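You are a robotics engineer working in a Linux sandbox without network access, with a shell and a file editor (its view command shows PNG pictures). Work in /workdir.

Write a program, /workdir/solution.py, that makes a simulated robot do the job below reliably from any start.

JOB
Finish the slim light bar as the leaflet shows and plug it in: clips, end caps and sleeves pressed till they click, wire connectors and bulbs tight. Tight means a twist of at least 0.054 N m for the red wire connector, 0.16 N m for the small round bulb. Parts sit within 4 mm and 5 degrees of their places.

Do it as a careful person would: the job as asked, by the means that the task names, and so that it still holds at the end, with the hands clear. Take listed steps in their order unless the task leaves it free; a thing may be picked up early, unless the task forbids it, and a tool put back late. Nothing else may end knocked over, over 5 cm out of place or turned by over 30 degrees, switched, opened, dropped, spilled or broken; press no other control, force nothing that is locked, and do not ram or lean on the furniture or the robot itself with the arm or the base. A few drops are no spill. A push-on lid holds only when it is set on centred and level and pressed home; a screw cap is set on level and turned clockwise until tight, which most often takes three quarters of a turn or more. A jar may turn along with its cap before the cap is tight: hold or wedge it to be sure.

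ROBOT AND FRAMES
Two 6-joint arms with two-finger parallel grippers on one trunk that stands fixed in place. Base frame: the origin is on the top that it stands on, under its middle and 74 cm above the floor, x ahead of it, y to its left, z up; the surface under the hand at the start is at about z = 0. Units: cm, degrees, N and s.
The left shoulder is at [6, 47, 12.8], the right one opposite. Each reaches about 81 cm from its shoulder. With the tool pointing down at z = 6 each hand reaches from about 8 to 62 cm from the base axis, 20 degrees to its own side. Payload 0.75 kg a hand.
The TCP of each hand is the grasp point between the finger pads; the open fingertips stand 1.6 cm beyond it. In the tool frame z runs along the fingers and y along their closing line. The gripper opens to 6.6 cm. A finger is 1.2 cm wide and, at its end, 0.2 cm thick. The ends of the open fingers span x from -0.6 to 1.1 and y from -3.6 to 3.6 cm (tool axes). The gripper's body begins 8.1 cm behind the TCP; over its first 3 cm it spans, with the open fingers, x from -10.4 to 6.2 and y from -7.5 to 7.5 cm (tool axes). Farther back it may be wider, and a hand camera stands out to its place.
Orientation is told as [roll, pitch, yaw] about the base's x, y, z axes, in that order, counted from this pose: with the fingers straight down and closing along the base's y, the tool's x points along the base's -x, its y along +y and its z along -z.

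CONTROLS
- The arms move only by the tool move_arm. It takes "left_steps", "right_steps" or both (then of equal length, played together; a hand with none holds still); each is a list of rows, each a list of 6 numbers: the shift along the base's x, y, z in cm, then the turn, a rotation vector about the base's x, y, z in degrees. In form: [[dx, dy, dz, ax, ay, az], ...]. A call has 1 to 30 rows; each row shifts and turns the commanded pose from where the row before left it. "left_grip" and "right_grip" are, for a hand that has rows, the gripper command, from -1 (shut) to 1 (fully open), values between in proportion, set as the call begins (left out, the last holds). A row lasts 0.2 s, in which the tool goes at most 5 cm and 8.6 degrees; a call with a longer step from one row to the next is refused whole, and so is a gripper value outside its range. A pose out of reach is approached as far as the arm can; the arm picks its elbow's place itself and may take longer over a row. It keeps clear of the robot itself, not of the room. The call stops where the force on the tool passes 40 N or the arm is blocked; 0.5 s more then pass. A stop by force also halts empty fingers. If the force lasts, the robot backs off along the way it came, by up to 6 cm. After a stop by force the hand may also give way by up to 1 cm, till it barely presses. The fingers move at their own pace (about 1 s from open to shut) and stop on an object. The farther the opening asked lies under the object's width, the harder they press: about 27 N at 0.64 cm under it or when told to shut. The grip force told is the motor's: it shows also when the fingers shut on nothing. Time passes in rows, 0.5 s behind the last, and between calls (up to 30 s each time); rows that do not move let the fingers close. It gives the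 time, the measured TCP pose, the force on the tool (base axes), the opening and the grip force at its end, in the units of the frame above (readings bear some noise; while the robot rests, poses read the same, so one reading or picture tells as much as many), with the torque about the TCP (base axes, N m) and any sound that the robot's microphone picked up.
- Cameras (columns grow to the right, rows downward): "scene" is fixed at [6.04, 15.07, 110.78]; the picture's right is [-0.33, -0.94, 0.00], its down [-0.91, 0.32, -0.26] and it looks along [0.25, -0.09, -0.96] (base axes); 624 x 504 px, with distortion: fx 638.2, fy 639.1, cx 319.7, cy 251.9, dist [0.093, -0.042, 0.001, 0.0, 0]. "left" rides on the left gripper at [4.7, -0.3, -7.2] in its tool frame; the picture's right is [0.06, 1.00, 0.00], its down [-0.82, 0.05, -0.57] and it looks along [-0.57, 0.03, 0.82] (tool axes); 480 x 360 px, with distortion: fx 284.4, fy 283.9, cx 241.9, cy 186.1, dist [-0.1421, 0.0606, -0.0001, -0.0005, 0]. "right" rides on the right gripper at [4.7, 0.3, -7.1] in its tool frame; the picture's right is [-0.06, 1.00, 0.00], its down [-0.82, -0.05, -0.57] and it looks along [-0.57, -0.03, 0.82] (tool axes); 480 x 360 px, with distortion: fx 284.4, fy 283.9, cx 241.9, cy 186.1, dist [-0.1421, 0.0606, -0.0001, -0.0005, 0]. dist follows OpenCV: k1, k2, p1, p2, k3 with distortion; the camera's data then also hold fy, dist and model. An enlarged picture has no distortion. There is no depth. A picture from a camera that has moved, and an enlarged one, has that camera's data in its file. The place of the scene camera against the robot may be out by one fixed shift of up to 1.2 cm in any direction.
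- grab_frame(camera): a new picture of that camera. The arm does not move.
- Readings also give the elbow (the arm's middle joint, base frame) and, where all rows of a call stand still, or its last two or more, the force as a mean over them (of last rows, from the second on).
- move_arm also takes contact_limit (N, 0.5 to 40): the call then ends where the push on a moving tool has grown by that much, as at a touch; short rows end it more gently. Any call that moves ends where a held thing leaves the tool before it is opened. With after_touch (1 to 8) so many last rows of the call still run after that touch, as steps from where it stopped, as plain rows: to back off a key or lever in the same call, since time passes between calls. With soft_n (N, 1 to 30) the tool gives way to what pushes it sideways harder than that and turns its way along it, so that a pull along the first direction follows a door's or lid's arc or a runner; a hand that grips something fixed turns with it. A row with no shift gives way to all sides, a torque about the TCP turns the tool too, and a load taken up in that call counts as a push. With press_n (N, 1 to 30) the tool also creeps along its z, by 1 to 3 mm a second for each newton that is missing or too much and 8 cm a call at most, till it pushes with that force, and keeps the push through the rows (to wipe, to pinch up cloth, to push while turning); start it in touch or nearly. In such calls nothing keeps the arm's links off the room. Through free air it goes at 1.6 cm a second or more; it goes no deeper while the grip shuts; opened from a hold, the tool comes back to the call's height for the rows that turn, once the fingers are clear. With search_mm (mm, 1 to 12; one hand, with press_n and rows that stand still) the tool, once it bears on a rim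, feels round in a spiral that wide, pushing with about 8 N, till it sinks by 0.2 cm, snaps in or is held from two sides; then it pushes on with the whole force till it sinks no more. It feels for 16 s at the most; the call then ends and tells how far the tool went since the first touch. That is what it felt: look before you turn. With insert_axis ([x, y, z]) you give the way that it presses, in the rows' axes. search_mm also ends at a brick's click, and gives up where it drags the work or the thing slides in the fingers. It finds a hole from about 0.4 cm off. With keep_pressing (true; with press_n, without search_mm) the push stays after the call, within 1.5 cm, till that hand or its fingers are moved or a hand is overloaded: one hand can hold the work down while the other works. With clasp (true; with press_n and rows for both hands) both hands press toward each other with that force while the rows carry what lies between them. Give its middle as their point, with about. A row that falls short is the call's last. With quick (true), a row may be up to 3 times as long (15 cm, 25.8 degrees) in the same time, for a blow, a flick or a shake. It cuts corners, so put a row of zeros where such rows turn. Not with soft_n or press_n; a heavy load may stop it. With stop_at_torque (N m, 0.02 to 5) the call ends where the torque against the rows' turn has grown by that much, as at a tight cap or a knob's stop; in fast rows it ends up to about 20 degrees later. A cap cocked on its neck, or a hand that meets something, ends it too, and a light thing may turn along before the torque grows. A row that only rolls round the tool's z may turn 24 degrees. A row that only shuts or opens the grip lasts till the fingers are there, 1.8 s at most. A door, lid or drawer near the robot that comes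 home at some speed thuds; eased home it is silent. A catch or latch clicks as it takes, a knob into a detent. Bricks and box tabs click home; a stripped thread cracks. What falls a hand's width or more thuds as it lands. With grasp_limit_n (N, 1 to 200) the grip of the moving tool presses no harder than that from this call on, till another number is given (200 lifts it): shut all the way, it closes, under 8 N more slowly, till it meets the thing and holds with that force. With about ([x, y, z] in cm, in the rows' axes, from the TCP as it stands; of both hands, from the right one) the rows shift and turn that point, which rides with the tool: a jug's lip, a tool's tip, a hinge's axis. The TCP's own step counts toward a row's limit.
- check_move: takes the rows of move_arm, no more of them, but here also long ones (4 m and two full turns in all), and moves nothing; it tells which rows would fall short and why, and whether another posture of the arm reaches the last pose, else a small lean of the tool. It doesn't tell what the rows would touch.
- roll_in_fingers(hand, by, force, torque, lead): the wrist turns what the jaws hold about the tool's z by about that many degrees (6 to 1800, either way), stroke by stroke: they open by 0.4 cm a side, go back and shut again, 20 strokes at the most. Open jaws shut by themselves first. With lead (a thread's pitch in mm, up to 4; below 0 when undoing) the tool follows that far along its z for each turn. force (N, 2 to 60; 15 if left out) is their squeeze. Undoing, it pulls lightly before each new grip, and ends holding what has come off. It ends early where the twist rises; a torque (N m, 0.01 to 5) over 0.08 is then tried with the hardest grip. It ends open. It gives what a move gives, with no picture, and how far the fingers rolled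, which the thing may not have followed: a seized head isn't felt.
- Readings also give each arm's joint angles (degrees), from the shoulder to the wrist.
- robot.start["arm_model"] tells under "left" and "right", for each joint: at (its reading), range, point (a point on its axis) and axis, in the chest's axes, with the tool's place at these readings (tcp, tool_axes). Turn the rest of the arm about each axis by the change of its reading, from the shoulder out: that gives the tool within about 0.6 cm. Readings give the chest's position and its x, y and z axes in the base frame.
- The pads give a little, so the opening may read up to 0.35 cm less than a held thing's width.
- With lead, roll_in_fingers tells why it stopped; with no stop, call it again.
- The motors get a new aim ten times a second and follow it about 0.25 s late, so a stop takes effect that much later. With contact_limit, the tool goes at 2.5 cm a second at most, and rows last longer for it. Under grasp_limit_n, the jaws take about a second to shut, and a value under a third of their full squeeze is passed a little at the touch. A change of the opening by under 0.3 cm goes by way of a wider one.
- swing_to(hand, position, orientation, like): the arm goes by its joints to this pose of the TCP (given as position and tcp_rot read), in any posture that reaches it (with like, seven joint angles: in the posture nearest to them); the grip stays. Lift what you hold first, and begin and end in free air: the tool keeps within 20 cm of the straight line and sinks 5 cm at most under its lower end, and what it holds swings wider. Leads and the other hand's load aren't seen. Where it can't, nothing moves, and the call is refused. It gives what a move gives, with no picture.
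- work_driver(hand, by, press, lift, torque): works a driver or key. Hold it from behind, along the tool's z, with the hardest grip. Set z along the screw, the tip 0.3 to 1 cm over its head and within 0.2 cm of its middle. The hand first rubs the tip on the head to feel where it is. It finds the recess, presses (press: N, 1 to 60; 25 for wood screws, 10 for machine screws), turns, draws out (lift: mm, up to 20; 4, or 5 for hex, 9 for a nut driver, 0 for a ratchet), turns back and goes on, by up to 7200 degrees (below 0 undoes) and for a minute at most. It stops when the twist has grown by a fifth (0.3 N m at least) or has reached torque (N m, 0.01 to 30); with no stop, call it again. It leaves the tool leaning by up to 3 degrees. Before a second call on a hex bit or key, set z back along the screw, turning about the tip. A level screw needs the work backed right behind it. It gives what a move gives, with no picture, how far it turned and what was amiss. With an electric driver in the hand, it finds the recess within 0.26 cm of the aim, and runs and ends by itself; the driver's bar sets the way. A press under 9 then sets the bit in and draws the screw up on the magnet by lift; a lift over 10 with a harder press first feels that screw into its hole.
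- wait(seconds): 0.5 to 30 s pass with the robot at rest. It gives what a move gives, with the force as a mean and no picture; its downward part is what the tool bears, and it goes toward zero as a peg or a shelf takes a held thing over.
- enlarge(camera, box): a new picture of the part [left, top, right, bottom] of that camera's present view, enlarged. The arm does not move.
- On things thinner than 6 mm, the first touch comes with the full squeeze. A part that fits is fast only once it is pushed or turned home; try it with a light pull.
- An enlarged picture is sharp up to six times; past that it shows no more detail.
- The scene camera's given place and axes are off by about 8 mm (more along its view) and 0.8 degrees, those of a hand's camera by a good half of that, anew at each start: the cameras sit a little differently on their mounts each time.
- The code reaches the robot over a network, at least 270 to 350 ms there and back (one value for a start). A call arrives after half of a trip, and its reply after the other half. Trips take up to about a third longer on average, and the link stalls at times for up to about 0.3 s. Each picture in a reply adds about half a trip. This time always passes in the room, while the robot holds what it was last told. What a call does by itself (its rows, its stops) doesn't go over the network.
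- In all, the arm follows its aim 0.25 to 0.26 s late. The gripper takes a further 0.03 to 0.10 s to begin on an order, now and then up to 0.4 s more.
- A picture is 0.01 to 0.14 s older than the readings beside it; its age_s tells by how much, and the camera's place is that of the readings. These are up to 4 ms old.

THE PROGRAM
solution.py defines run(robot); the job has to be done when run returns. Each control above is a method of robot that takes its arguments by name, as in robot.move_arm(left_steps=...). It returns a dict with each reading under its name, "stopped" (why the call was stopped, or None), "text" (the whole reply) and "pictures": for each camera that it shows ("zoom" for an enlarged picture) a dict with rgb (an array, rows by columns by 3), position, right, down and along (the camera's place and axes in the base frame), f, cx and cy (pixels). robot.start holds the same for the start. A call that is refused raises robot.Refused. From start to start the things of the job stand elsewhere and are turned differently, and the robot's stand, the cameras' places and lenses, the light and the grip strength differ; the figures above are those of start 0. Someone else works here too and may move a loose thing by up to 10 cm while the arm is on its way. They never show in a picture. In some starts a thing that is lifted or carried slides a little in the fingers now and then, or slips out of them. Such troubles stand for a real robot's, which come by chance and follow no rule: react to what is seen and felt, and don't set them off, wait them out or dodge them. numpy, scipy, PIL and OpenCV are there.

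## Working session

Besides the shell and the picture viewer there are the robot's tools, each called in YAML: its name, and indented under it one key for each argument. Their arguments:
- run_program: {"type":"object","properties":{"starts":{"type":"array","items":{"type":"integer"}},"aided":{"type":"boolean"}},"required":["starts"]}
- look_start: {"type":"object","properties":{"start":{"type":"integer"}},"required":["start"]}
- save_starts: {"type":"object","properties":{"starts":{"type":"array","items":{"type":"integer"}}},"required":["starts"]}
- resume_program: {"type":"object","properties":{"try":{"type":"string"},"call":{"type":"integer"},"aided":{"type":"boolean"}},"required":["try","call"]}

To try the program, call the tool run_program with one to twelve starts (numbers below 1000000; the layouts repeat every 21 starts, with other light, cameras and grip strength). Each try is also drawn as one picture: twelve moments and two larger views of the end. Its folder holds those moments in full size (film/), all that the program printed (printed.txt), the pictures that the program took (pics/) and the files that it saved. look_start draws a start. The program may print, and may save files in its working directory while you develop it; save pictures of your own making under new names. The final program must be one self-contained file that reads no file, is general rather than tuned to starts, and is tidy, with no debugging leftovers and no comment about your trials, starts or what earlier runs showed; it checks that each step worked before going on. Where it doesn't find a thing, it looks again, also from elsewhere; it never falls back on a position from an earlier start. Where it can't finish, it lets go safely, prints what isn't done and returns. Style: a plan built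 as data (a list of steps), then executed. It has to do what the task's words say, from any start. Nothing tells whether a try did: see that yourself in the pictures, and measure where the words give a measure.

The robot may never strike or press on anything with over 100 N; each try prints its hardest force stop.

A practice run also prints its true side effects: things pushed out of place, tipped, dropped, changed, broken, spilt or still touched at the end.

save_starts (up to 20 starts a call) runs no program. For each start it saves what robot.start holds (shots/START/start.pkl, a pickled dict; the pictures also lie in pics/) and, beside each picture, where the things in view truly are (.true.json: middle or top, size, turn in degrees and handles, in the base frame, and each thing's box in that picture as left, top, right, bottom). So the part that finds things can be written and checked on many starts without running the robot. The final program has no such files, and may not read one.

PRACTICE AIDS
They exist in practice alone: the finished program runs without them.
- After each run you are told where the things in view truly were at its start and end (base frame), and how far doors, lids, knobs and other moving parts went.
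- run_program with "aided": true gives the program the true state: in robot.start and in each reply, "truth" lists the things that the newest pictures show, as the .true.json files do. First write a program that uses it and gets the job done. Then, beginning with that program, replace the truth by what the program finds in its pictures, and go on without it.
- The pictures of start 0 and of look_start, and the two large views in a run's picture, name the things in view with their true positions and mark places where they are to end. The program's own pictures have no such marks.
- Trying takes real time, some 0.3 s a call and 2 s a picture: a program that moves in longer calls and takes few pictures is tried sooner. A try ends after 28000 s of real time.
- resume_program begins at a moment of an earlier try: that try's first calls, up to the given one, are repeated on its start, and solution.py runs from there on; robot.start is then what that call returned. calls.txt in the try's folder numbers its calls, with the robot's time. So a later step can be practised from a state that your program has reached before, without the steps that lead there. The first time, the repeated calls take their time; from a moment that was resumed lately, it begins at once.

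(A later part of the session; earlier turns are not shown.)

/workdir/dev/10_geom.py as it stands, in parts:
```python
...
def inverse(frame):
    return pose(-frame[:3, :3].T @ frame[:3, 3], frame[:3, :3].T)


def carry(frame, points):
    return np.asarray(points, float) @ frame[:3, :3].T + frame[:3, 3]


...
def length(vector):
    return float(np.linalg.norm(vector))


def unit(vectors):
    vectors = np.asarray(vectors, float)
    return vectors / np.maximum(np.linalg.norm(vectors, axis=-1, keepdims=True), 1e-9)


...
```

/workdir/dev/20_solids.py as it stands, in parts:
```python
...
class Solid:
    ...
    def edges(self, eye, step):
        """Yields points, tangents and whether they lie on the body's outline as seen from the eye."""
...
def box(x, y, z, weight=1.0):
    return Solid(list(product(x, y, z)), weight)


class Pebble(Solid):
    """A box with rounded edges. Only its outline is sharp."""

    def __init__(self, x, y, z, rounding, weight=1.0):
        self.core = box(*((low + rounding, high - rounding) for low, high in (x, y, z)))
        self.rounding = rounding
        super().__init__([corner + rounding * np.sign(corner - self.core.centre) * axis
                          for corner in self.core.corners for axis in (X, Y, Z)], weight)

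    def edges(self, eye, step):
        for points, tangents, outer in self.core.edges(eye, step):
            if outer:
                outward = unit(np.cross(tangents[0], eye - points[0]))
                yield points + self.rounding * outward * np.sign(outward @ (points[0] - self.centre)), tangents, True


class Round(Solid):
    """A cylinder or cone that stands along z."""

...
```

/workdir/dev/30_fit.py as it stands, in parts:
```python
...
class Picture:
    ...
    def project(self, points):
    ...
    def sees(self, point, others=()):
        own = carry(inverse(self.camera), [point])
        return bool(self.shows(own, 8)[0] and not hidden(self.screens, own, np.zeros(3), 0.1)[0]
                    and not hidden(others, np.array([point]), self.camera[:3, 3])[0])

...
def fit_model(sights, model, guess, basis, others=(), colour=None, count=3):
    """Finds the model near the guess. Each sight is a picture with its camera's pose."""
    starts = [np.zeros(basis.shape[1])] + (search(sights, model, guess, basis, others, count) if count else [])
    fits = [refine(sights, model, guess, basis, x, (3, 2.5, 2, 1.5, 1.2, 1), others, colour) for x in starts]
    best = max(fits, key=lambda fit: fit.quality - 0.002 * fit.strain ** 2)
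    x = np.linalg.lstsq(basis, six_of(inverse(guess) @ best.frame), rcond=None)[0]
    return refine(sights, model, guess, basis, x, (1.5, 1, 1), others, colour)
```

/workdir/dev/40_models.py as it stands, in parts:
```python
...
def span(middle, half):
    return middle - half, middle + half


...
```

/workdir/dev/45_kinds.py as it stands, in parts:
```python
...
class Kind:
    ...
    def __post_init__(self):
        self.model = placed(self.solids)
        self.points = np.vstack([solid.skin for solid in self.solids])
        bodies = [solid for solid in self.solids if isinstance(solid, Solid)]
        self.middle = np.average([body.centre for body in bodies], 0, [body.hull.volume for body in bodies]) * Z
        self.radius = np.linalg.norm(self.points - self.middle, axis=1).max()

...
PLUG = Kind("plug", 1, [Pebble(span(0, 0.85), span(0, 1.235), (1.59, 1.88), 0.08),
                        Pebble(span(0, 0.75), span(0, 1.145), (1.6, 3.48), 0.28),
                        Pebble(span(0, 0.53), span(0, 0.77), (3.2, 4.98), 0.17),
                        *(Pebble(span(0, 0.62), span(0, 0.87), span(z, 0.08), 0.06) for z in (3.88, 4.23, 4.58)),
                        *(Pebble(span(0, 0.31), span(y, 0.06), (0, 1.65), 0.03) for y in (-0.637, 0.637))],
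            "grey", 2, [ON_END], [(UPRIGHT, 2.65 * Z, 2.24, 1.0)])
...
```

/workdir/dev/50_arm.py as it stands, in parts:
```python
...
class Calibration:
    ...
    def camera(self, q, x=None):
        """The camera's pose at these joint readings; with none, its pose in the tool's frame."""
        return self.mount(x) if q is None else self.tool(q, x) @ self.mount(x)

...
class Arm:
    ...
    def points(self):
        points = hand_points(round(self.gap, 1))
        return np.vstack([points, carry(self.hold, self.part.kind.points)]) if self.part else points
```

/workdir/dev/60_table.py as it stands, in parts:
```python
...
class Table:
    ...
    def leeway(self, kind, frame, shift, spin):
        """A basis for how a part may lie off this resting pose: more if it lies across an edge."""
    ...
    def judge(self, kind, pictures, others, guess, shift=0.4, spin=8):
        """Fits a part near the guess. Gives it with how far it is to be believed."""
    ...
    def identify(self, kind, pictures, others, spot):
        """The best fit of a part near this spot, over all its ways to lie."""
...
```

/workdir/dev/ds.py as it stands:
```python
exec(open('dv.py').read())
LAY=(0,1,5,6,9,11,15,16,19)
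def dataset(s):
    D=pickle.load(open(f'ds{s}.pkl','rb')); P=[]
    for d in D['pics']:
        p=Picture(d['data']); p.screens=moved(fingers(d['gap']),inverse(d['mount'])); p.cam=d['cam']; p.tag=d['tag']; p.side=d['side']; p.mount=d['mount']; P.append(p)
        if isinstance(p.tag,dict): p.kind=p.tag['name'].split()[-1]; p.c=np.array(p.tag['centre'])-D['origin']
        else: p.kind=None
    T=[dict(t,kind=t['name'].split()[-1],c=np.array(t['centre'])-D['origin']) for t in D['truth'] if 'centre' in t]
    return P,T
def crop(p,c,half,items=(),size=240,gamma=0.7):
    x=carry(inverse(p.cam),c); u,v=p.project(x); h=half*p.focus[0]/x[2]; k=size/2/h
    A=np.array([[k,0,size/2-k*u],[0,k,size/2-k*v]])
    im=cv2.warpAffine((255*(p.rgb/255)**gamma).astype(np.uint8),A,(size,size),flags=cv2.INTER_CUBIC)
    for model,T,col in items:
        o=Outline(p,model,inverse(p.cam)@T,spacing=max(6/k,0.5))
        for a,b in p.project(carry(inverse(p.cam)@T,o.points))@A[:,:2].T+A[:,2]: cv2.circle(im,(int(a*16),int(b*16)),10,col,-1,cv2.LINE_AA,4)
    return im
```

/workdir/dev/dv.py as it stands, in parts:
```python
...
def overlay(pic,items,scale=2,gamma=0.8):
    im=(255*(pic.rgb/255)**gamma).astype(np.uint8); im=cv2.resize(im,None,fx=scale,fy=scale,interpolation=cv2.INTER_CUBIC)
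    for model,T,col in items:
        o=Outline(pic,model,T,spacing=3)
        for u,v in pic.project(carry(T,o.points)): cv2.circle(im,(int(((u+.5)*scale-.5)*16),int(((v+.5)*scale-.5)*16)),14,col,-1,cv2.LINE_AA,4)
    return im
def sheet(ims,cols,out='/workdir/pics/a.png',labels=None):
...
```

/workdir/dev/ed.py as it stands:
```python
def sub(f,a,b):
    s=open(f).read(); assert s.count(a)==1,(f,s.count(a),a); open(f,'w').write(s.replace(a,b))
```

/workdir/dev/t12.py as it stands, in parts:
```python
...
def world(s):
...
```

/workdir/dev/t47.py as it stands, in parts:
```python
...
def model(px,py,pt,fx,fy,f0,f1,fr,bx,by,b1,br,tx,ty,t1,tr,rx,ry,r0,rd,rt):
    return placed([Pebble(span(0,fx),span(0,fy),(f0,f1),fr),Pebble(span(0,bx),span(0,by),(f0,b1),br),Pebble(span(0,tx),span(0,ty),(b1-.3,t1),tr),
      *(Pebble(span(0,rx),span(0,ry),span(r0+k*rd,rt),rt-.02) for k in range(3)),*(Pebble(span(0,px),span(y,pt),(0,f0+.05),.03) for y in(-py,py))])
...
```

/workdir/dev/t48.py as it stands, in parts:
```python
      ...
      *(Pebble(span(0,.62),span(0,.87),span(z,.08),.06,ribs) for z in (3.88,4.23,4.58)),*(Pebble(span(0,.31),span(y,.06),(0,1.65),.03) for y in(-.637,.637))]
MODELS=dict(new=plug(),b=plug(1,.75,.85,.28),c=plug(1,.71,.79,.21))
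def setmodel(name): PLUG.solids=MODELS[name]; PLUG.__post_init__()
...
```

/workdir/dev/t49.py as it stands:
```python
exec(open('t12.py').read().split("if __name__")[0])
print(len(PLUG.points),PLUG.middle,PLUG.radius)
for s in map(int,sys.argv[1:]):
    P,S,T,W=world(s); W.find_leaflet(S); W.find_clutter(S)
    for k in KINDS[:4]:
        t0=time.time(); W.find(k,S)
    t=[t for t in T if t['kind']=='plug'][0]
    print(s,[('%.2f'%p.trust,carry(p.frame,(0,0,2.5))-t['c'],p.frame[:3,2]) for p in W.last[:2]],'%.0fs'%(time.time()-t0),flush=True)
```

```bash
cd /workdir/dev; nproc; cat t12.py; cat lib.py; cat dv.py
```

```text
2
exec(open('ds.py').read())
NAME={'cap':'end cap'}
def world(s):
    P,T=dataset(s); o=pickle.load(open(f'ds{s}.pkl','rb'))['origin']
    for p in P: p.camera=p.cam
    S=[p for p in P if p.tag=='survey']
    for side in('left','right'):
        t=surface_tints([p for p in S if p.side==side])
        for p in P:
            if p.side==side: p.tints=t
    return P,S,T,Table(pose(-o),[(6,47,12.8),(6,-47,12.8)])
if __name__=='__main__':
  for s in map(int,sys.argv[1:]):
    P,S,T,W=world(s); t0=time.time(); W.find_leaflet(S); W.find_clutter(S); out=[f'{s}: leaf {time.time()-t0:.1f}s']
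    for k in KINDS:
        t0=time.time(); W.find(k,S); tt=[t for t in T if NAME.get(t['kind'],t['kind'])==k.name]; o=[]
        for p in W.last:
            t=min(tt,key=lambda t:length(t['c']-p.middle)); d=length(t['c']-carry(p.frame,(0,0,t['size'][2]/2))); tl=angle_between(p.frame[:3,2],Z)
            o.append('%.2f'%p.trust+('' if d<0.25 and abs(tl-t['tilt'])<5 else '(d%.1f T%.0f/%d)'%(d,tl,t['tilt']) if d<2 else '(X %.0f,%.0f)'%tuple(p.middle[:2])))
        out.append(f'{k.name[-4:]} '+' '.join(o)+' [%.0fs]'%(time.time()-t0))
    print(' | '.join(out),flush=True); out=[]
    for p in P if os.environ.get('CLOSE') else []:
        if p.kind and p.kind!='cover':
            k=[k for k in KINDS if k.name==NAME.get(p.kind,p.kind)][0]; me=min([q for q in W.parts if q.kind is k],key=lambda q:length(q.middle-p.c))
            FT=[F for ss,t,F in pickle.load(open(f'fit_{p.kind}.pkl','rb'))[0] if ss==s and t['centre']==p.tag['centre']][0]
            if k is PLUG: FT=FT@pose((0,0,-1.6))
            for pics in ([p],[p]+S):
                r=W.identify(k,pics,W.model([me])[1:],(*me.middle[:2],0)); d=r.middle-carry(FT,k.middle); a=angle_between(r.frame[:3,2],FT[:3,2])
                rival=max([q.trust for q in W.last_all if angle_between(q.frame[:3,2],r.frame[:3,2])>40]+[0])/max(r.trust,0.01)
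                if length(d)>0.12 or a>3 or rival>0.85 or r.trust<0.5: out.append('%s%d T%d tr%.2f d%s a%.0f riv%.2f'%(k.name[-4:],len(pics),p.tag['tilt'],r.trust,d,a,rival))
    print('     ','; '.join(out),flush=True)
exec(open('dv.py').read())
def calls(run):
    f=open(f'../runs/{run}/calls.pkl','rb'); out=[]
    while True:
        try: out.append(pickle.load(f))
        except EOFError: return out
def series(run,side):
    C=calls(run); st=C[0][2]; L=Linkage(st['arm_model'][side],np.array(st['chest position']))
    D=np.eye(4); sh=np.zeros(3); R=np.eye(3); out=[]
    for i,(n,kw,r) in enumerate(C[1:],1):
        if n!='move_arm': continue
        rows=kw.get(side+'_steps')
        if not rows: continue
        if r['stopped']: break
        hist=[]
        for row in rows:
            sh=sh+row[:3]; R=turn(row[3:])@R; hist.append((sh.copy(),R.copy()))
        q=L.joints(read_pose(r,side))
        F=np.array(r.get(side+'_mean force',r[side+'_force'])); T=np.array(r[side+'_ft_torque'])
        J=L.slopes(q); tau=np.degrees(F@J[:3])/100+T@J[3:]
        out.append(dict(i=i,q=q,tau=tau,hist=hist,F=F,kw=kw,r=r))
    return L,read_pose(st,side),out
def picfiles(run):
    fs=sorted([f for f in glob.glob(f'../runs/{run}/pics/*.json') if not f.endswith('true.json') and int(os.path.basename(f).split('_')[0])>0],key=lambda f:int(os.path.basename(f).split('_')[0]))
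    C=calls(run); g=[i for i,c in enumerate(C) if c[0]=='grab_frame']; fs=fs[len(fs)-len(g):]
    return C,dict(zip(g,fs))
class Replay:
    def __init__(s,run): s.C,s.F=picfiles(run); s.i=0
    def grab_frame(s,camera):
        f=s.F[s.i]; assert camera in f; d=json.load(open(f)); d['rgb']=np.array(Image.open(f[:-4]+'png'))[...,:3]
        return dict(s.C[s.i][2],pictures={camera:d})
    def goto(s,w,i):
        s.i=i; arm=w.arms[s.C[i][1]['camera']=='right']; arm.robot=s
        j=max(k for k in range(i) if s.C[k][0]=='move_arm' and arm.side+'_steps' in s.C[k][1]); arm.take(s.C[j][2]); return arm
    def truth(s,name): return [t for t in s.C[s.i][2].get('truth',[]) if name in t['name']]
    def origin(s): return np.array([t for t in s.C[0][2]['truth'] if 'plug' in t['name']][0]['centre'][:2]+[0])+(12.2,31.4,0)
import os,glob,pickle,time,json,sys
os.environ['OMP_NUM_THREADS']='1';os.environ['OPENBLAS_NUM_THREADS']='1'
for _f in sorted(glob.glob('/workdir/dev/[0-9][0-9]_*.py')): exec(compile(open(_f).read(),_f,'exec'))
exec(compile(open("/workdir/dev/devrun.py").read(),"devrun.py","exec"))
from PIL import Image
np.set_printoptions(precision=2, suppress=True, linewidth=200)
def rpy(a): return Rotation.from_euler('xyz',a,degrees=True).as_matrix()@DOWN
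def overlay(pic,items,scale=2,gamma=0.8):
    im=(255*(pic.rgb/255)**gamma).astype(np.uint8); im=cv2.resize(im,None,fx=scale,fy=scale,interpolation=cv2.INTER_CUBIC)
    for model,T,col in items:
        o=Outline(pic,model,T,spacing=3)
        for u,v in pic.project(carry(T,o.points)): cv2.circle(im,(int(((u+.5)*scale-.5)*16),int(((v+.5)*scale-.5)*16)),14,col,-1,cv2.LINE_AA,4)
    return im
def sheet(ims,cols,out='/workdir/pics/a.png',labels=None):
    h=max(i.shape[0] for i in ims);w=max(i.shape[1] for i in ims); rows=(len(ims)+cols-1)//cols
    W=np.zeros((h*rows,w*cols,3),np.uint8)
    for k,i in enumerate(ims):
        i=np.ascontiguousarray(i.astype(np.uint8))
        if labels: cv2.putText(i,str(labels[k]),(4,16),0,0.5,(255,255,0),1,cv2.LINE_AA)
        W[k//cols*h:k//cols*h+i.shape[0],k%cols*w:k%cols*w+i.shape[1]]=i
    Image.fromarray(W).save(out)
```

```bash
cd /workdir/dev; cat > t50.py <<'E'
exec(open('t12.py').read().split("if __name__")[0])
def plug(ribs=1,prong=1,fl=1,neck=1):
    return [Pebble(span(0,.85),span(0,1.235),(1.59,1.88),.08,fl),Pebble(span(0,.75),span(0,1.145),(1.6,3.48),.28),Pebble(span(0,.53),span(0,.77),(3.2,4.98),.17,neck),
      *(Pebble(span(0,.62),span(0,.87),span(z,.08),.06,ribs) for z in (3.88,4.23,4.58)),*(Pebble(span(0,.31),span(y,.06),(0,1.65),.03,prong) for y in(-.637,.637))]
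ims=[]
for s in map(int,sys.argv[1:]):
    P,S,T,W=world(s); t=[t for t in T if t['kind']=='plug'][0]
    PLUG.solids=plug(); PLUG.__post_init__()
    others=W.model()[1:]
    r=W.identify(PLUG,S,others,(*t['c'][:2],0)); out=[]
    place=r.middle
    pics=sorted((p for p in S if p.sees(place,others)),key=lambda p:length(p.camera[:3,3]-place))[:3]
    for p in pics[:2]:
        T_=inverse(p.camera)@r.frame; k=8; im=overlay(p,[(PLUG.model,T_,(0,255,0))],k); u,v=(p.project(carry(T_,PLUG.middle))*k).astype(int)
        ims.append(np.pad(im,((200,200),(200,200),(0,0)))[v:v+400,u:u+400])
    for name,kw in dict(cur={},norib=dict(ribs=0),noprong=dict(prong=0),both=dict(ribs=0,prong=0)).items():
        PLUG.solids=plug(**kw); PLUG.__post_init__()
        q=W.judge(PLUG,pics,others,r.frame)
        fit=fit_model([(p,p.camera) for p in pics],PLUG.model,q.frame,W.leeway(PLUG,q.frame,.4,8),others,count=0)
        out.append('%s %.2f (q %.2f s %.0f)'%(name,q.trust,fit.quality,fit.support))
    print(s,[round(length(p.camera[:3,3]-place)) for p in pics],out,flush=True)
sheet(ims,4)
E
python3 t50.py 0 1 5 6 9 11
```

```text
0 [35, 36, 37] ['cur 0.57 (q 0.69 s 322)', 'norib 0.63 (q 0.76 s 229)', 'noprong 0.54 (q 0.65 s 236)', 'both 0.60 (q 0.73 s 144)']
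1 [45, 46, 47] ['cur 0.41 (q 0.47 s 131)', 'norib 0.48 (q 0.56 s 90)', 'noprong 0.36 (q 0.41 s 98)', 'both 0.40 (q 0.48 s 52)']
5 [42, 44, 44] ['cur 0.49 (q 0.57 s 254)', 'norib 0.54 (q 0.65 s 194)', 'noprong 0.43 (q 0.50 s 174)', 'both 0.47 (q 0.57 s 103)']
6 [41, 43] ['cur 0.49 (q 0.59 s 214)', 'norib 0.54 (q 0.67 s 164)', 'noprong 0.44 (q 0.54 s 146)', 'both 0.50 (q 0.63 s 88)']
9 [40, 42, 44] ['cur 0.44 (q 0.52 s 233)', 'norib 0.50 (q 0.59 s 174)', 'noprong 0.39 (q 0.46 s 157)', 'both 0.45 (q 0.53 s 93)']
11 [39, 41, 42] ['cur 0.52 (q 0.63 s 271)', 'norib 0.64 (q 0.77 s 211)', 'noprong 0.49 (q 0.59 s 201)', 'both 0.65 (q 0.78 s 128)']
```

View /workdir/pics/a.png

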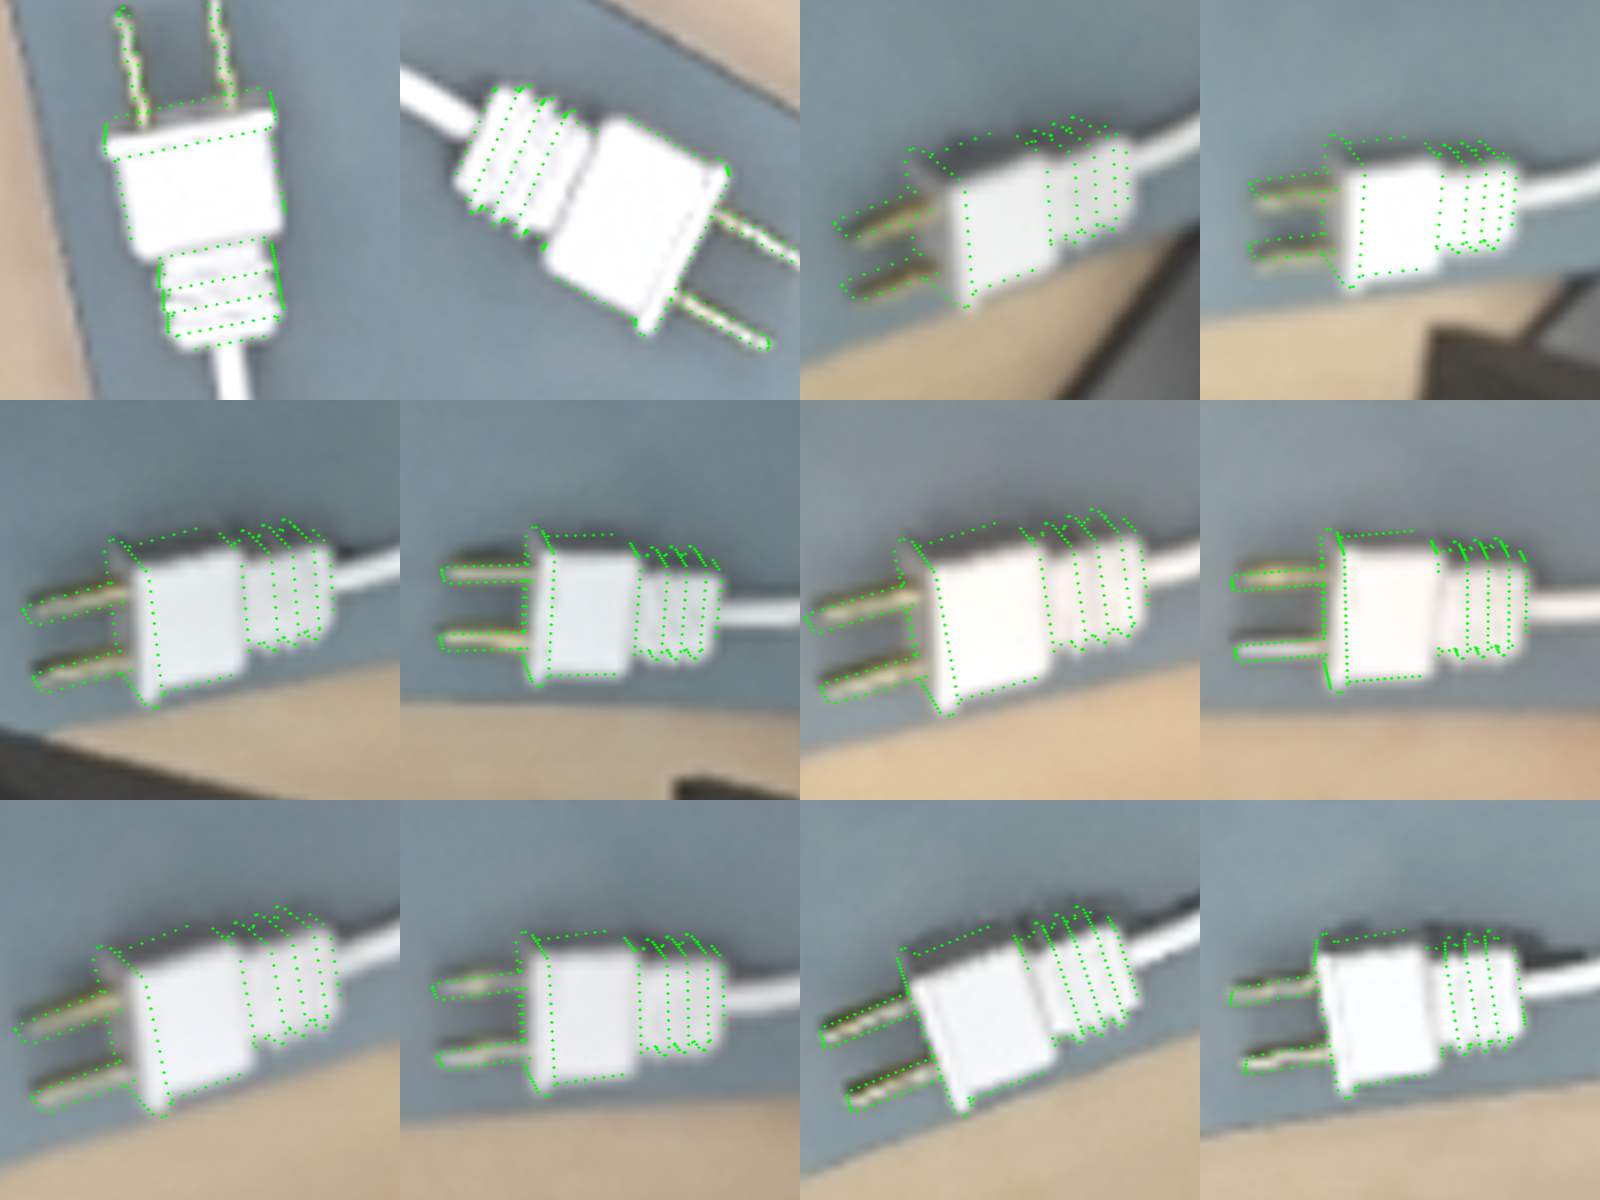

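```bash
cd /workdir/dev; python3 - <<'E'
from ed import sub
sub('20_solids.py','''    """A box with rounded edges. Only its outline is sharp."""
''','''    """A box with rounded edges. From close by, only its outline is sharp."""
''')
sub('20_solids.py','''                yield points + self.rounding * outward * np.sign(outward @ (points[0] - self.centre)), tangents, True
''','''                yield points + self.rounding * outward * np.sign(outward @ (points[0] - self.centre)), tangents, True
            elif length(eye - self.centre) > 22:
                outward = unit(np.sign(points[0] - self.centre) * (1 - np.abs(tangents[0])))
                yield points + self.rounding * outward, tangents, False
''')
E
sed -i 's/dict(cur={},norib=dict(ribs=0),noprong=dict(prong=0),both=dict(ribs=0,prong=0))/dict(cur={},norib=dict(ribs=0),r3=dict(ribs=.3),r3f=dict(ribs=.3,fl=.5))/' t50.py; python3 t50.py 0 1 5 6 9 11
```

```text
0 [35, 36, 37] ['cur 0.56 (q 0.67 s 479)', 'norib 0.63 (q 0.75 s 336)', 'r3 0.60 (q 0.72 s 382)', 'r3f 0.61 (q 0.74 s 335)']
1 [45, 46, 47] ['cur 0.42 (q 0.48 s 211)', 'norib 0.52 (q 0.60 s 143)', 'r3 0.48 (q 0.55 s 164)', 'r3f 0.48 (q 0.55 s 144)']
5 [42, 44, 44] ['cur 0.49 (q 0.57 s 375)', 'norib 0.58 (q 0.69 s 281)', 'r3 0.54 (q 0.64 s 309)', 'r3f 0.55 (q 0.66 s 272)']
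6 [41, 42] ['cur 0.46 (q 0.57 s 233)', 'norib 0.54 (q 0.67 s 169)', 'r3 0.51 (q 0.63 s 187)', 'r3f 0.52 (q 0.65 s 166)']
9 [40, 42, 44] ['cur 0.43 (q 0.53 s 337)', 'norib 0.53 (q 0.64 s 249)', 'r3 0.49 (q 0.60 s 276)', 'r3f 0.50 (q 0.61 s 243)']
11 [39, 41, 42] ['cur 0.37 (q 0.48 s 219)', 'norib 0.27 (q 0.36 s 96)', 'r3 0.31 (q 0.42 s 136)', 'r3f 0.26 (q 0.37 s 102)']
```

```bash
cd /workdir/dev; python3 - <<'E'
from ed import sub
sub('20_solids.py','''    """A box with rounded edges. From close by, only its outline is sharp."""
''','''    """A box with rounded edges. Only its outline is sharp."""
''')
sub('20_solids.py','''            elif length(eye - self.centre) > 22:
                outward = unit(np.sign(points[0] - self.centre) * (1 - np.abs(tangents[0])))
                yield points + self.rounding * outward, tangents, False
''','')
sub('t48.py',"MODELS=dict(new=plug(),b=plug(1,.75,.85,.28),c=plug(1,.71,.79,.21))","""def plain(): p=plug(1,.75,.85,.28); return p[:2]+[Pebble(span(0,.58),span(0,.83),(3.2,4.98),.17)]+p[-2:]
MODELS=dict(new=plug(1,.75,.85,.28),b=plug(.3,.75,.85,.28),c=plain())""")
E
(N=14 python3 t48.py 041_start7 > /tmp/a.txt &  N=14 python3 t48.py 041_start16 041_start1 > /tmp/b.txt; wait); cat /tmp/a.txt /tmp/b.txt
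```

```text
041_start7
(645, 'sight', 90) 0.65 [-0.05  0.01  0.05]  89.6 | 0.62 [-0.04  0.06  0.04]  89.8 | 0.58 [-0.04  0.08  0.03]  89.8
(647, 'sight', 90) 0.65 [-0.03 -0.00  0.04]  89.7 | 0.62 [-0.03 -0.02  0.04]  89.8 | 0.61 [-0.02 -0.00  0.04]  89.9
(652, 'feel', 90) 0.85 [-0.08  0.07 -0.09]  89.6 | 0.83 [-0.09  0.06 -0.09]  89.7 | 0.72 [-0.08  0.03 -0.09]  88.7
(655, 'feel', 21) 0.67 [-0.12  0.02  0.05]  20.8 | 0.68 [-0.13  0.01  0.08]  20.8 | 0.57 [-0.15  0.01  0.11]  19.7
(657, 'feel', 21) 0.67 [-0.03  0.02  0.07]  21.1 | 0.69 [-0.04  0.02  0.12]  21.2 | 0.62 [-0.06  0.03  0.16]  20.4
(659, 'feel', 21) 0.66 [-0.06  0.07  0.01]  21.1 | 0.68 [-0.07  0.08  0.06]  21.3 | 0.60 [-0.09  0.09  0.11]  20.5
(661, 'feel', 21) 0.66 [-0.10  0.07  0.05]  21.3 | 0.67 [-0.11  0.07  0.10]  21.5 | 0.60 [-0.13  0.09  0.17]  21.0
(663, 'feel', 21) 0.64 [-0.05  0.07 -0.01]  21.3 | 0.67 [-0.06  0.08  0.04]  21.4 | 0.61 [-0.09  0.09  0.13]  21.0
(665, 'feel', 21) 0.65 [-0.06  0.05 -0.02]  21.4 | 0.67 [-0.07  0.05  0.03]  21.5 | 0.60 [-0.10  0.06  0.13]  21.2
(667, 'feel', 21) 0.63 [-0.08  0.02 -0.03]  21.6 | 0.67 [-0.09  0.02  0.02]  21.7 | 0.62 [-0.12  0.04  0.12]  21.4
(669, 'feel', 22) 0.60 [-0.10  0.06 -0.01]  22.1 | 0.64 [-0.10  0.07  0.03]  22.1 | 0.59 [-0.13  0.08  0.14]  21.8
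(671, 'feel', 23) 0.65 [ 0.01  0.02 -0.05]  22.5 | 0.67 [-0.01  0.03  0.07]  22.9 | 0.61 [-0.04  0.03  0.18]  22.6
(673, 'feel', 23) 0.64 [-0.01  0.06 -0.04]  23.3 | 0.65 [-0.03  0.07  0.05]  23.6 | 0.60 [-0.06  0.05  0.17]  23.4
041_start16
(654, 'sight', 90) 0.62 [-0.02  0.14  0.03]  90.1 | 0.59 [-0.05  0.06  0.05]  89.9 | 0.57 [-0.03  0.05  0.05]  89.8
(656, 'sight', 90) 0.68 [-0.02  0.14  0.04]  90.5 | 0.64 [-0.02  0.03  0.07]  89.8 | 0.61 [-0.03 -0.02  0.09]  89.7
(661, 'feel', 90) 0.76 [-0.06 -0.01 -0.01]  91.2 | 0.71 [-0.06 -0.05  0.01]  91.3 | 0.67 [-0.05 -0.09  0.00]  89.2
(664, 'feel', 88) 0.76 [ 0.01 -0.01  0.01]  89.2 | 0.69 [ 0.01 -0.03  0.02]  89.2 | 0.69 [ 0.01 -0.06  0.00]  86.8
(666, 'feel', 88) 0.77 [ 0.01  0.08 -0.01]  88.7 | 0.72 [ 0.01  0.05 -0.00]  88.8 | 0.70 [ 0.01  0.03 -0.01]  86.7
(668, 'feel', 88) 0.76 [-0.02  0.04 -0.03]  88.6 | 0.68 [-0.02  0.00 -0.02]  88.7 | 0.69 [-0.04 -0.04 -0.01]  86.7
(675, 'sight', 90) 0.64 [-0.08  0.21 -0.05]  90.1 | 0.59 [-0.08  0.20 -0.05]  90.0 | 0.58 [-0.08  0.18 -0.06]  89.9
(677, 'sight', 90) 0.67 [-0.07  0.17 -0.02]  90.4 | 0.63 [-0.07  0.16 -0.03]  90.3 | 0.58 [-0.09  0.14 -0.04]  89.8
(682, 'feel', 90) 0.78 [-0.10 -0.01 -0.03]  91.0 | 0.73 [-0.09  0.00 -0.03]  90.9 | 0.80 [-0.06 -0.06 -0.36]  62.8
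(685, 'feel', 3) 0.71 [-0.02 -0.06 -0.11]   2.4 | 0.70 [-0.00 -0.09 -0.14]   3.1 | 0.79 [ 0.33 -0.03 -0.08]  30.3
(687, 'feel', 2) 0.66 [ 0.01 -0.02 -0.05]   2.0 | 0.66 [ 0.01 -0.05 -0.10]   3.3 | 0.68 [ 0.37  0.01 -0.06]  29.8
(689, 'feel', 2) 0.67 [-0.01 -0.04 -0.06]   1.6 | 0.66 [-0.01 -0.07 -0.11]   2.6 | 0.66 [ 0.32 -0.01 -0.08]  30.4
041_start1
(682, 'sight', 90) 0.59 [-0.05  0.08  0.04]  90.0 | 0.61 [-0.05  0.08  0.03]  90.0 | 0.63 [-0.05  0.07  0.04]  90.0
(684, 'sight', 90) 0.56 [-0.05  0.11  0.07]  89.9 | 0.59 [-0.05  0.11  0.06]  89.9 | 0.57 [-0.04  0.12  0.06]  89.9
(689, 'feel', 90) 0.63 [-0.02  0.08  0.06]  90.5 | 0.65 [-0.02  0.15  0.10]  86.9 | 0.69 [-0.00  0.07  0.08]  90.9
(691, 'feel', 89) 0.60 [-0.03  0.07 -0.03]  89.0 | 0.66 [-0.06  0.11  0.00]  85.3 | 0.67 [-0.01  0.07 -0.00]  89.4
(693, 'feel', 89) 0.61 [-0.05  0.10  0.02]  86.3 | 0.67 [-0.06  0.10 -0.00]  85.2 | 0.64 [-0.00  0.06  0.01]  89.4
(695, 'feel', 89) 0.62 [-0.08  0.18  0.01]  85.7 | 0.67 [-0.08  0.17 -0.04]  85.3 | 0.62 [-0.03  0.14 -0.02]  89.4
(700, 'sight', 90) 0.50 [-0.02  0.09 -0.05]  89.9 | 0.53 [-0.01  0.09 -0.05]  90.0 | 0.51 [ 0.02  0.08 -0.05]  89.8
(702, 'sight', 90) 0.64 [ 0.02  0.10  0.02]  89.4 | 0.62 [ 0.02  0.11  0.03]  89.6 | 0.61 [ 0.03  0.07  0.05]  89.5
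(707, 'feel', 90) 0.81 [-0.09  0.13 -0.04]  89.2 | 0.80 [-0.09  0.15 -0.05]  89.3 | 0.68 [-0.08  0.15 -0.06]  88.4
(710, 'feel', 2) 0.67 [-0.07  0.01 -0.02]   1.3 | 0.70 [-0.08  0.01 -0.03]   1.3 | 0.64 [-0.09  0.01 -0.04]   1.4
(712, 'feel', 1) 0.68 [-0.10  0.02 -0.03]   0.7 | 0.67 [-0.10  0.02 -0.04]   0.5 | 0.62 [-0.12  0.02 -0.08]   1.4
(714, 'feel', 2) 0.66 [-0.07  0.02 -0.07]   0.9 | 0.67 [-0.07  0.02 -0.08]   0.7 | 0.63 [-0.10  0.03 -0.12]   1.2
```

```bash
cd /workdir/dev; python3 - <<'E'
from ed import sub
sub('20_solids.py','''    """A box with rounded edges. Only its outline is sharp."""

    def __init__(self, x, y, z, rounding, weight=1.0):
        self.core = box(*((low + rounding, high - rounding) for low, high in (x, y, z)))
        self.rounding = rounding
        super().__init__([corner + rounding * np.sign(corner - self.core.centre) * axis
                          for corner in self.core.corners for axis in (X, Y, Z)], weight)
''','''    """A box with rounded edges. Only its outline is sharp; that of a fine detail only within some distance."""

    def __init__(self, x, y, z, rounding, within=math.inf):
        self.core = box(*((low + rounding, high - rounding) for low, high in (x, y, z)))
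        self.rounding, self.within = rounding, within
        super().__init__([corner + rounding * np.sign(corner - self.core.centre) * axis
                          for corner in self.core.corners for axis in (X, Y, Z)])
''')
sub('20_solids.py','''            if outer:
                outward = unit(np.cross''','''            if outer and length(eye - self.centre) < self.within:
                outward = unit(np.cross''')
sub('45_kinds.py',"span(z, 0.08), 0.06) for z","span(z, 0.08), 0.06, 24) for z")
E
(python3 t49.py 0 1 5 6 9 > /tmp/a.txt & python3 t49.py 11 15 16 19 > /tmp/b.txt; wait); cat /tmp/a.txt /tmp/b.txt
```

```text
192 [-0.    0.    2.95] 3.04176332357601
0 [('0.62', array([0.01, 0.03, 0.07]), array([ 0., -1., -0.]))] 2s
1 [('0.52', array([-0.03, -0.02, -0.04]), array([ 0.03, -0.98,  0.17])), ('0.31', array([20.49, 71.32, -0.85]), array([-0.57, -0.82,  0.  ]))] 22s
5 [('0.55', array([-0.06,  0.03,  0.06]), array([ 0.02, -1.  , -0.  ]))] 1s
6 [('0.53', array([0.02, 0.06, 0.02]), array([ 0.12, -0.99,  0.07])), ('0.37', array([ 8.41, 70.52, -1.04]), array([-0.49,  0.86,  0.15]))] 16s
9 [('0.53', array([0.01, 0.05, 0.06]), array([ 0.11, -0.99,  0.06])), ('0.22', array([21.92, 70.03, -0.84]), array([-0.82, -0.57, -0.  ]))] 10s
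192 [-0.    0.    2.95] 3.04176332357601
11 [('0.63', array([-0.06,  0.06,  0.06]), array([ 0.02, -1.  , -0.  ]))] 1s
15 [('0.61', array([-0.11,  0.  ,  0.06]), array([ 0.01, -1.  ,  0.  ])), ('0.36', array([23.65, -7.94,  0.01]), array([-0.99,  0.12, -0.02]))] 14s
16 [('0.56', array([-0.04,  0.05,  0.06]), array([ 0.02, -1.  , -0.  ])), ('0.25', array([15.55, 68.4 , -0.78]), array([ 0.23, -0.97, -0.02]))] 3s
19 [('0.55', array([0.02, 0.06, 0.06]), array([-0.07, -1.  ,  0.  ]))] 2s
```

```bash
cd /workdir/dev; ls -t | head -30; cat e22.py e23.py; ls ../runs | tail -12; grep -E "STEP|TROUBLE|route|seek|END|pop|stopped" ../runs/041_start4/log.txt | sed -n 1,60p | cut -c1-170
```

```text
45_kinds.py
20_solids.py
t48.py
t50.py
t49.py
o_041_start16.txt
o_041_start1.txt
o_041_start7.txt
70_job.py
lib.py
t47.py
t46.py
e23.py
e22.py
t45.py
t44.py
r_041_start7_right.pkl
r_041_start7_left.pkl
r_041_start1_right.pkl
r_041_start1_left.pkl
r_041_start16_right.pkl
r_041_start16_left.pkl
t43.py
t42.py
t41.py
e21.py
devrun.py
full.py
t40.py
e20.py
def run(robot):
    robot=Logged(robot); w=restore('/workdir/runs/041_start4/cp_6.pkl')
    step=replace(PLAN[6],entry=4.2)
    arm=w.fetch(step)
    goal=w.poise(arm,spins(COVER,pose(step.place)),step.entry+0.3)
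    cal=copy.deepcopy(arm.calibration); hold=arm.hold.copy()
    def Q(z,off=0): return cal.joints(shifted(goal,z*Z)@inverse(hold))+off
    last=[arm.q]
    def go(path,unload=True):
        q=arm.q; arm.q=last[0]; aims=arm.leading(path); arm.q=q; end=path[-1]; last[0]=end
        arm.command(aims+aims[-1:]*2+([end+arm.sag(end)] if unload else []))
    def look(z,tag):
        rd=step_to(cal.tool(arm.q)@hold,shifted(goal,z*Z)); w.feel(arm)
        LOG('RES',tag,z,step_to(arm.tool@hold,shifted(goal,z*Z)),'reading',rd)
    off=np.array([0.5,0,0,0.4,0,0.6])
    for k in range(5):
        go([Q(5.6,off)]); go([Q(5.3,off/2),Q(5.0),Q(4.75),Q(4.5)]); look(4.5,'rep')
    for unload in (True,False,True):
        go([Q(6.5,off),Q(8.5,off)]); go([Q(8.2,off/2),Q(7.9),Q(7.7)],unload); look(7.7,unload)
        for z in (6.9,6.1,5.3,4.5):
            go([Q(z+d) for d in (0.6,0.4,0.2,0)],unload); look(z,unload)
        if not unload: robot.wait(seconds=3); arm.take(robot.wait(seconds=1)); look(4.5,'crept')
def run(robot):
    robot=Logged(robot); w=restore('/workdir/runs/041_start4/cp_6.pkl')
    step=replace(PLAN[6],entry=4.2)
    arm=w.fetch(step)
    goal=w.poise(arm,spins(COVER,pose(step.place)),step.entry+0.3)
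    def T(z): return shifted(goal,z*Z)@inverse(arm.hold)
    def stride(z,unload,rate,holds,pace):
        path=arm.line(T(z),pace); aims,end=arm.leading(path),path[-1]
        arm.command(aims+aims[-1:]*holds+([end+arm.sag(end)] if unload else []))
        miss = step_to(arm.linkage.tool(end + rate * np.clip(arm.q - end, -1, 1)), arm.linkage.tool(end))
        arm.aim = turned(shifted(arm.aim, miss[:3]), miss[3:])
        return step_to(arm.tool,T(z))
    for rep in range(3):
      for name,(unload,rate,holds,size,pace) in dict(A=(0,1,0,0.3,0.3),B=(1,0.6,2,0.3,0.3),C=(1,0,2,0.6,0.25),D=(0,0.6,0,0.6,0.3),E=(0,0.6,0,0.15,0.3),F=(0,0.6,0,0.3,0.1)).items():
        arm.follow(arm.line(T(9.3))); arm.follow(arm.line(T(8.6),0.5)); out=[]
        while arm.held[2,3]-goal[2,3]>4.9+size and len(out)<16:
            out.append(stride(arm.held[2,3]-goal[2,3]-size,unload,rate*arm.LEARNING/0.6,holds,pace))
        out=np.array(out); LOG('RES',name,len(out),'rms',np.sqrt((out**2).mean(0)),'y',out[:,1],'z',out[:,2])
039_start1
040_start0
040_start7
041_start1
041_start16
041_start4
041_start7
042_start7
043_start4
044_start4
045_start4
tmp
27 66s STEP 0 clip [0.   0.   2.33] real 102
27 66s route clip [-19.55  34.22   1.04] L5u(2)
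56 152s STEP 1 clip [  0.   -21.21   2.33] real 148
56 152s route clip [-2.29 35.43  1.92] L0+R0(6)
75 195s route clip [-20.75   0.32   1.05] R0(1)
102 252s STEP 2 connector [ 0.  11.5  3.4] real 211
102 252s route connector [14.17 40.19  1.07] L0(0)
151 362s STEP 3 connector [  0.  -11.5   3.4] real 289
151 362s route connector [-27.12  16.41   1.07] R15d(3)
155 377s TROUBLE the connector is not where it was
166 410s seek there [-27.18  16.4    1.07] -7.06788690781694e-05
166 410s seek near [(array([-32.09,  13.88,   1.05]), np.float64(0.83))]
166 410s route connector [-32.09  13.88   1.05] R5d(3)
219 531s STEP 4 end cap [ 0.   24.15  2.33] real 398
219 531s route end cap [ 0.69 45.87  1.84] L0(0)
245 582s STEP 5 end cap [  0.   -24.15   2.33] real 436
245 582s route end cap [ 16.28 -40.99   1.81] R0(1)
273 637s STEP 6 cover [0.   0.   2.09] real 484
273 637s route cover [-9.98 -0.02  2.71] R0(1)
307 698s       >> move_arm {'heard': 'pop'}
307 698s TROUBLE the cover has pushed a latch open
309 701s       >> move_arm {'stopped': 'stopped in row 4 (right hand): the force on the tool passed its limit at 40 N (the readings are from after the stop); the commande
310 702s       >> move_arm {'stopped': 'stopped in row 4 (right hand): the force on the tool passed its limit at 40 N (the readings are from after the stop); the commande
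323 740s TROUBLE the arm did not get where it was sent
333 760s       >> move_arm {'heard': 'pop'}
336 772s TROUBLE the arm did not get where it was sent
346 793s       >> move_arm {'heard': 'pop'}
349 804s TROUBLE the arm did not get where it was sent
362 835s TROUBLE the arm did not get where it was sent
377 877s TROUBLE the arm did not get where it was sent
379 880s STEP 7 sleeve [ 0.   17.25  5.7 ] real 650
379 880s route sleeve [12.01 -5.35  1.98] INF
399 960s seek there [-12.02   1.63   2.21] 0.7451517819683905
399 960s route sleeve [  9.95 -30.3    2.01] INF
418 1043s TROUBLE the arm did not get where it was sent
447 1114s seek all [(array([-21.11,   7.77,   1.09]), np.float64(0.82))]
447 1114s route sleeve [  9.96 -22.05   2.01] INF
467 1191s seek there [-20.76  -5.96   1.14] 0.5997791992404996
467 1191s route sleeve [  9.94 -13.73   2.  ] INF
490 1286s seek there [-12.01  14.07   2.21] 0.7089342998838072
490 1286s route sleeve [-12.02   1.63   2.21] INF
510 1364s seek there [-11.98   2.38   2.04] 0.7658869891061908
510 1364s route sleeve [-21.11   7.77   1.09] INF
525 1430s TROUBLE the sleeve could not be brought to its place
533 1445s seek there [-22.46   9.33   1.22] 0.6575007889865415
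533 1445s route sleeve [-20.76  -5.96   1.14] INF
554 1530s seek there [-20.86  -4.31   1.02] 0.6919402501452581
554 1530s route sleeve [-12.01  14.07   2.21] INF
573 1604s seek there [-12.32  13.9    1.73] 0.7117619409525305
573 1604s route sleeve [-11.98   2.38   2.04] INF
593 1679s seek there [-11.88   1.88   2.16] 0.7483955123710747
593 1679s route sleeve [-22.46   9.33   1.22] INF
606 1737s TROUBLE the sleeve could not be brought to its place
614 1751s seek there [-21.02   7.61   1.12] 0.5520883091663389
614 1751s route sleeve [-20.86  -4.31   1.02] INF
634 1829s seek there [-20.79  -4.22   0.99] 0.6889902488375043
634 1829s route sleeve [-12.32  13.9    1.73] INF
653 1902s seek there [-12.33  14.36   1.71] 0.7108483433792645
653 1902s route sleeve [-11.88   1.88   2.16] INF
673 1978s seek there [-12.13   1.84   1.78] 0.7921026434857451
```

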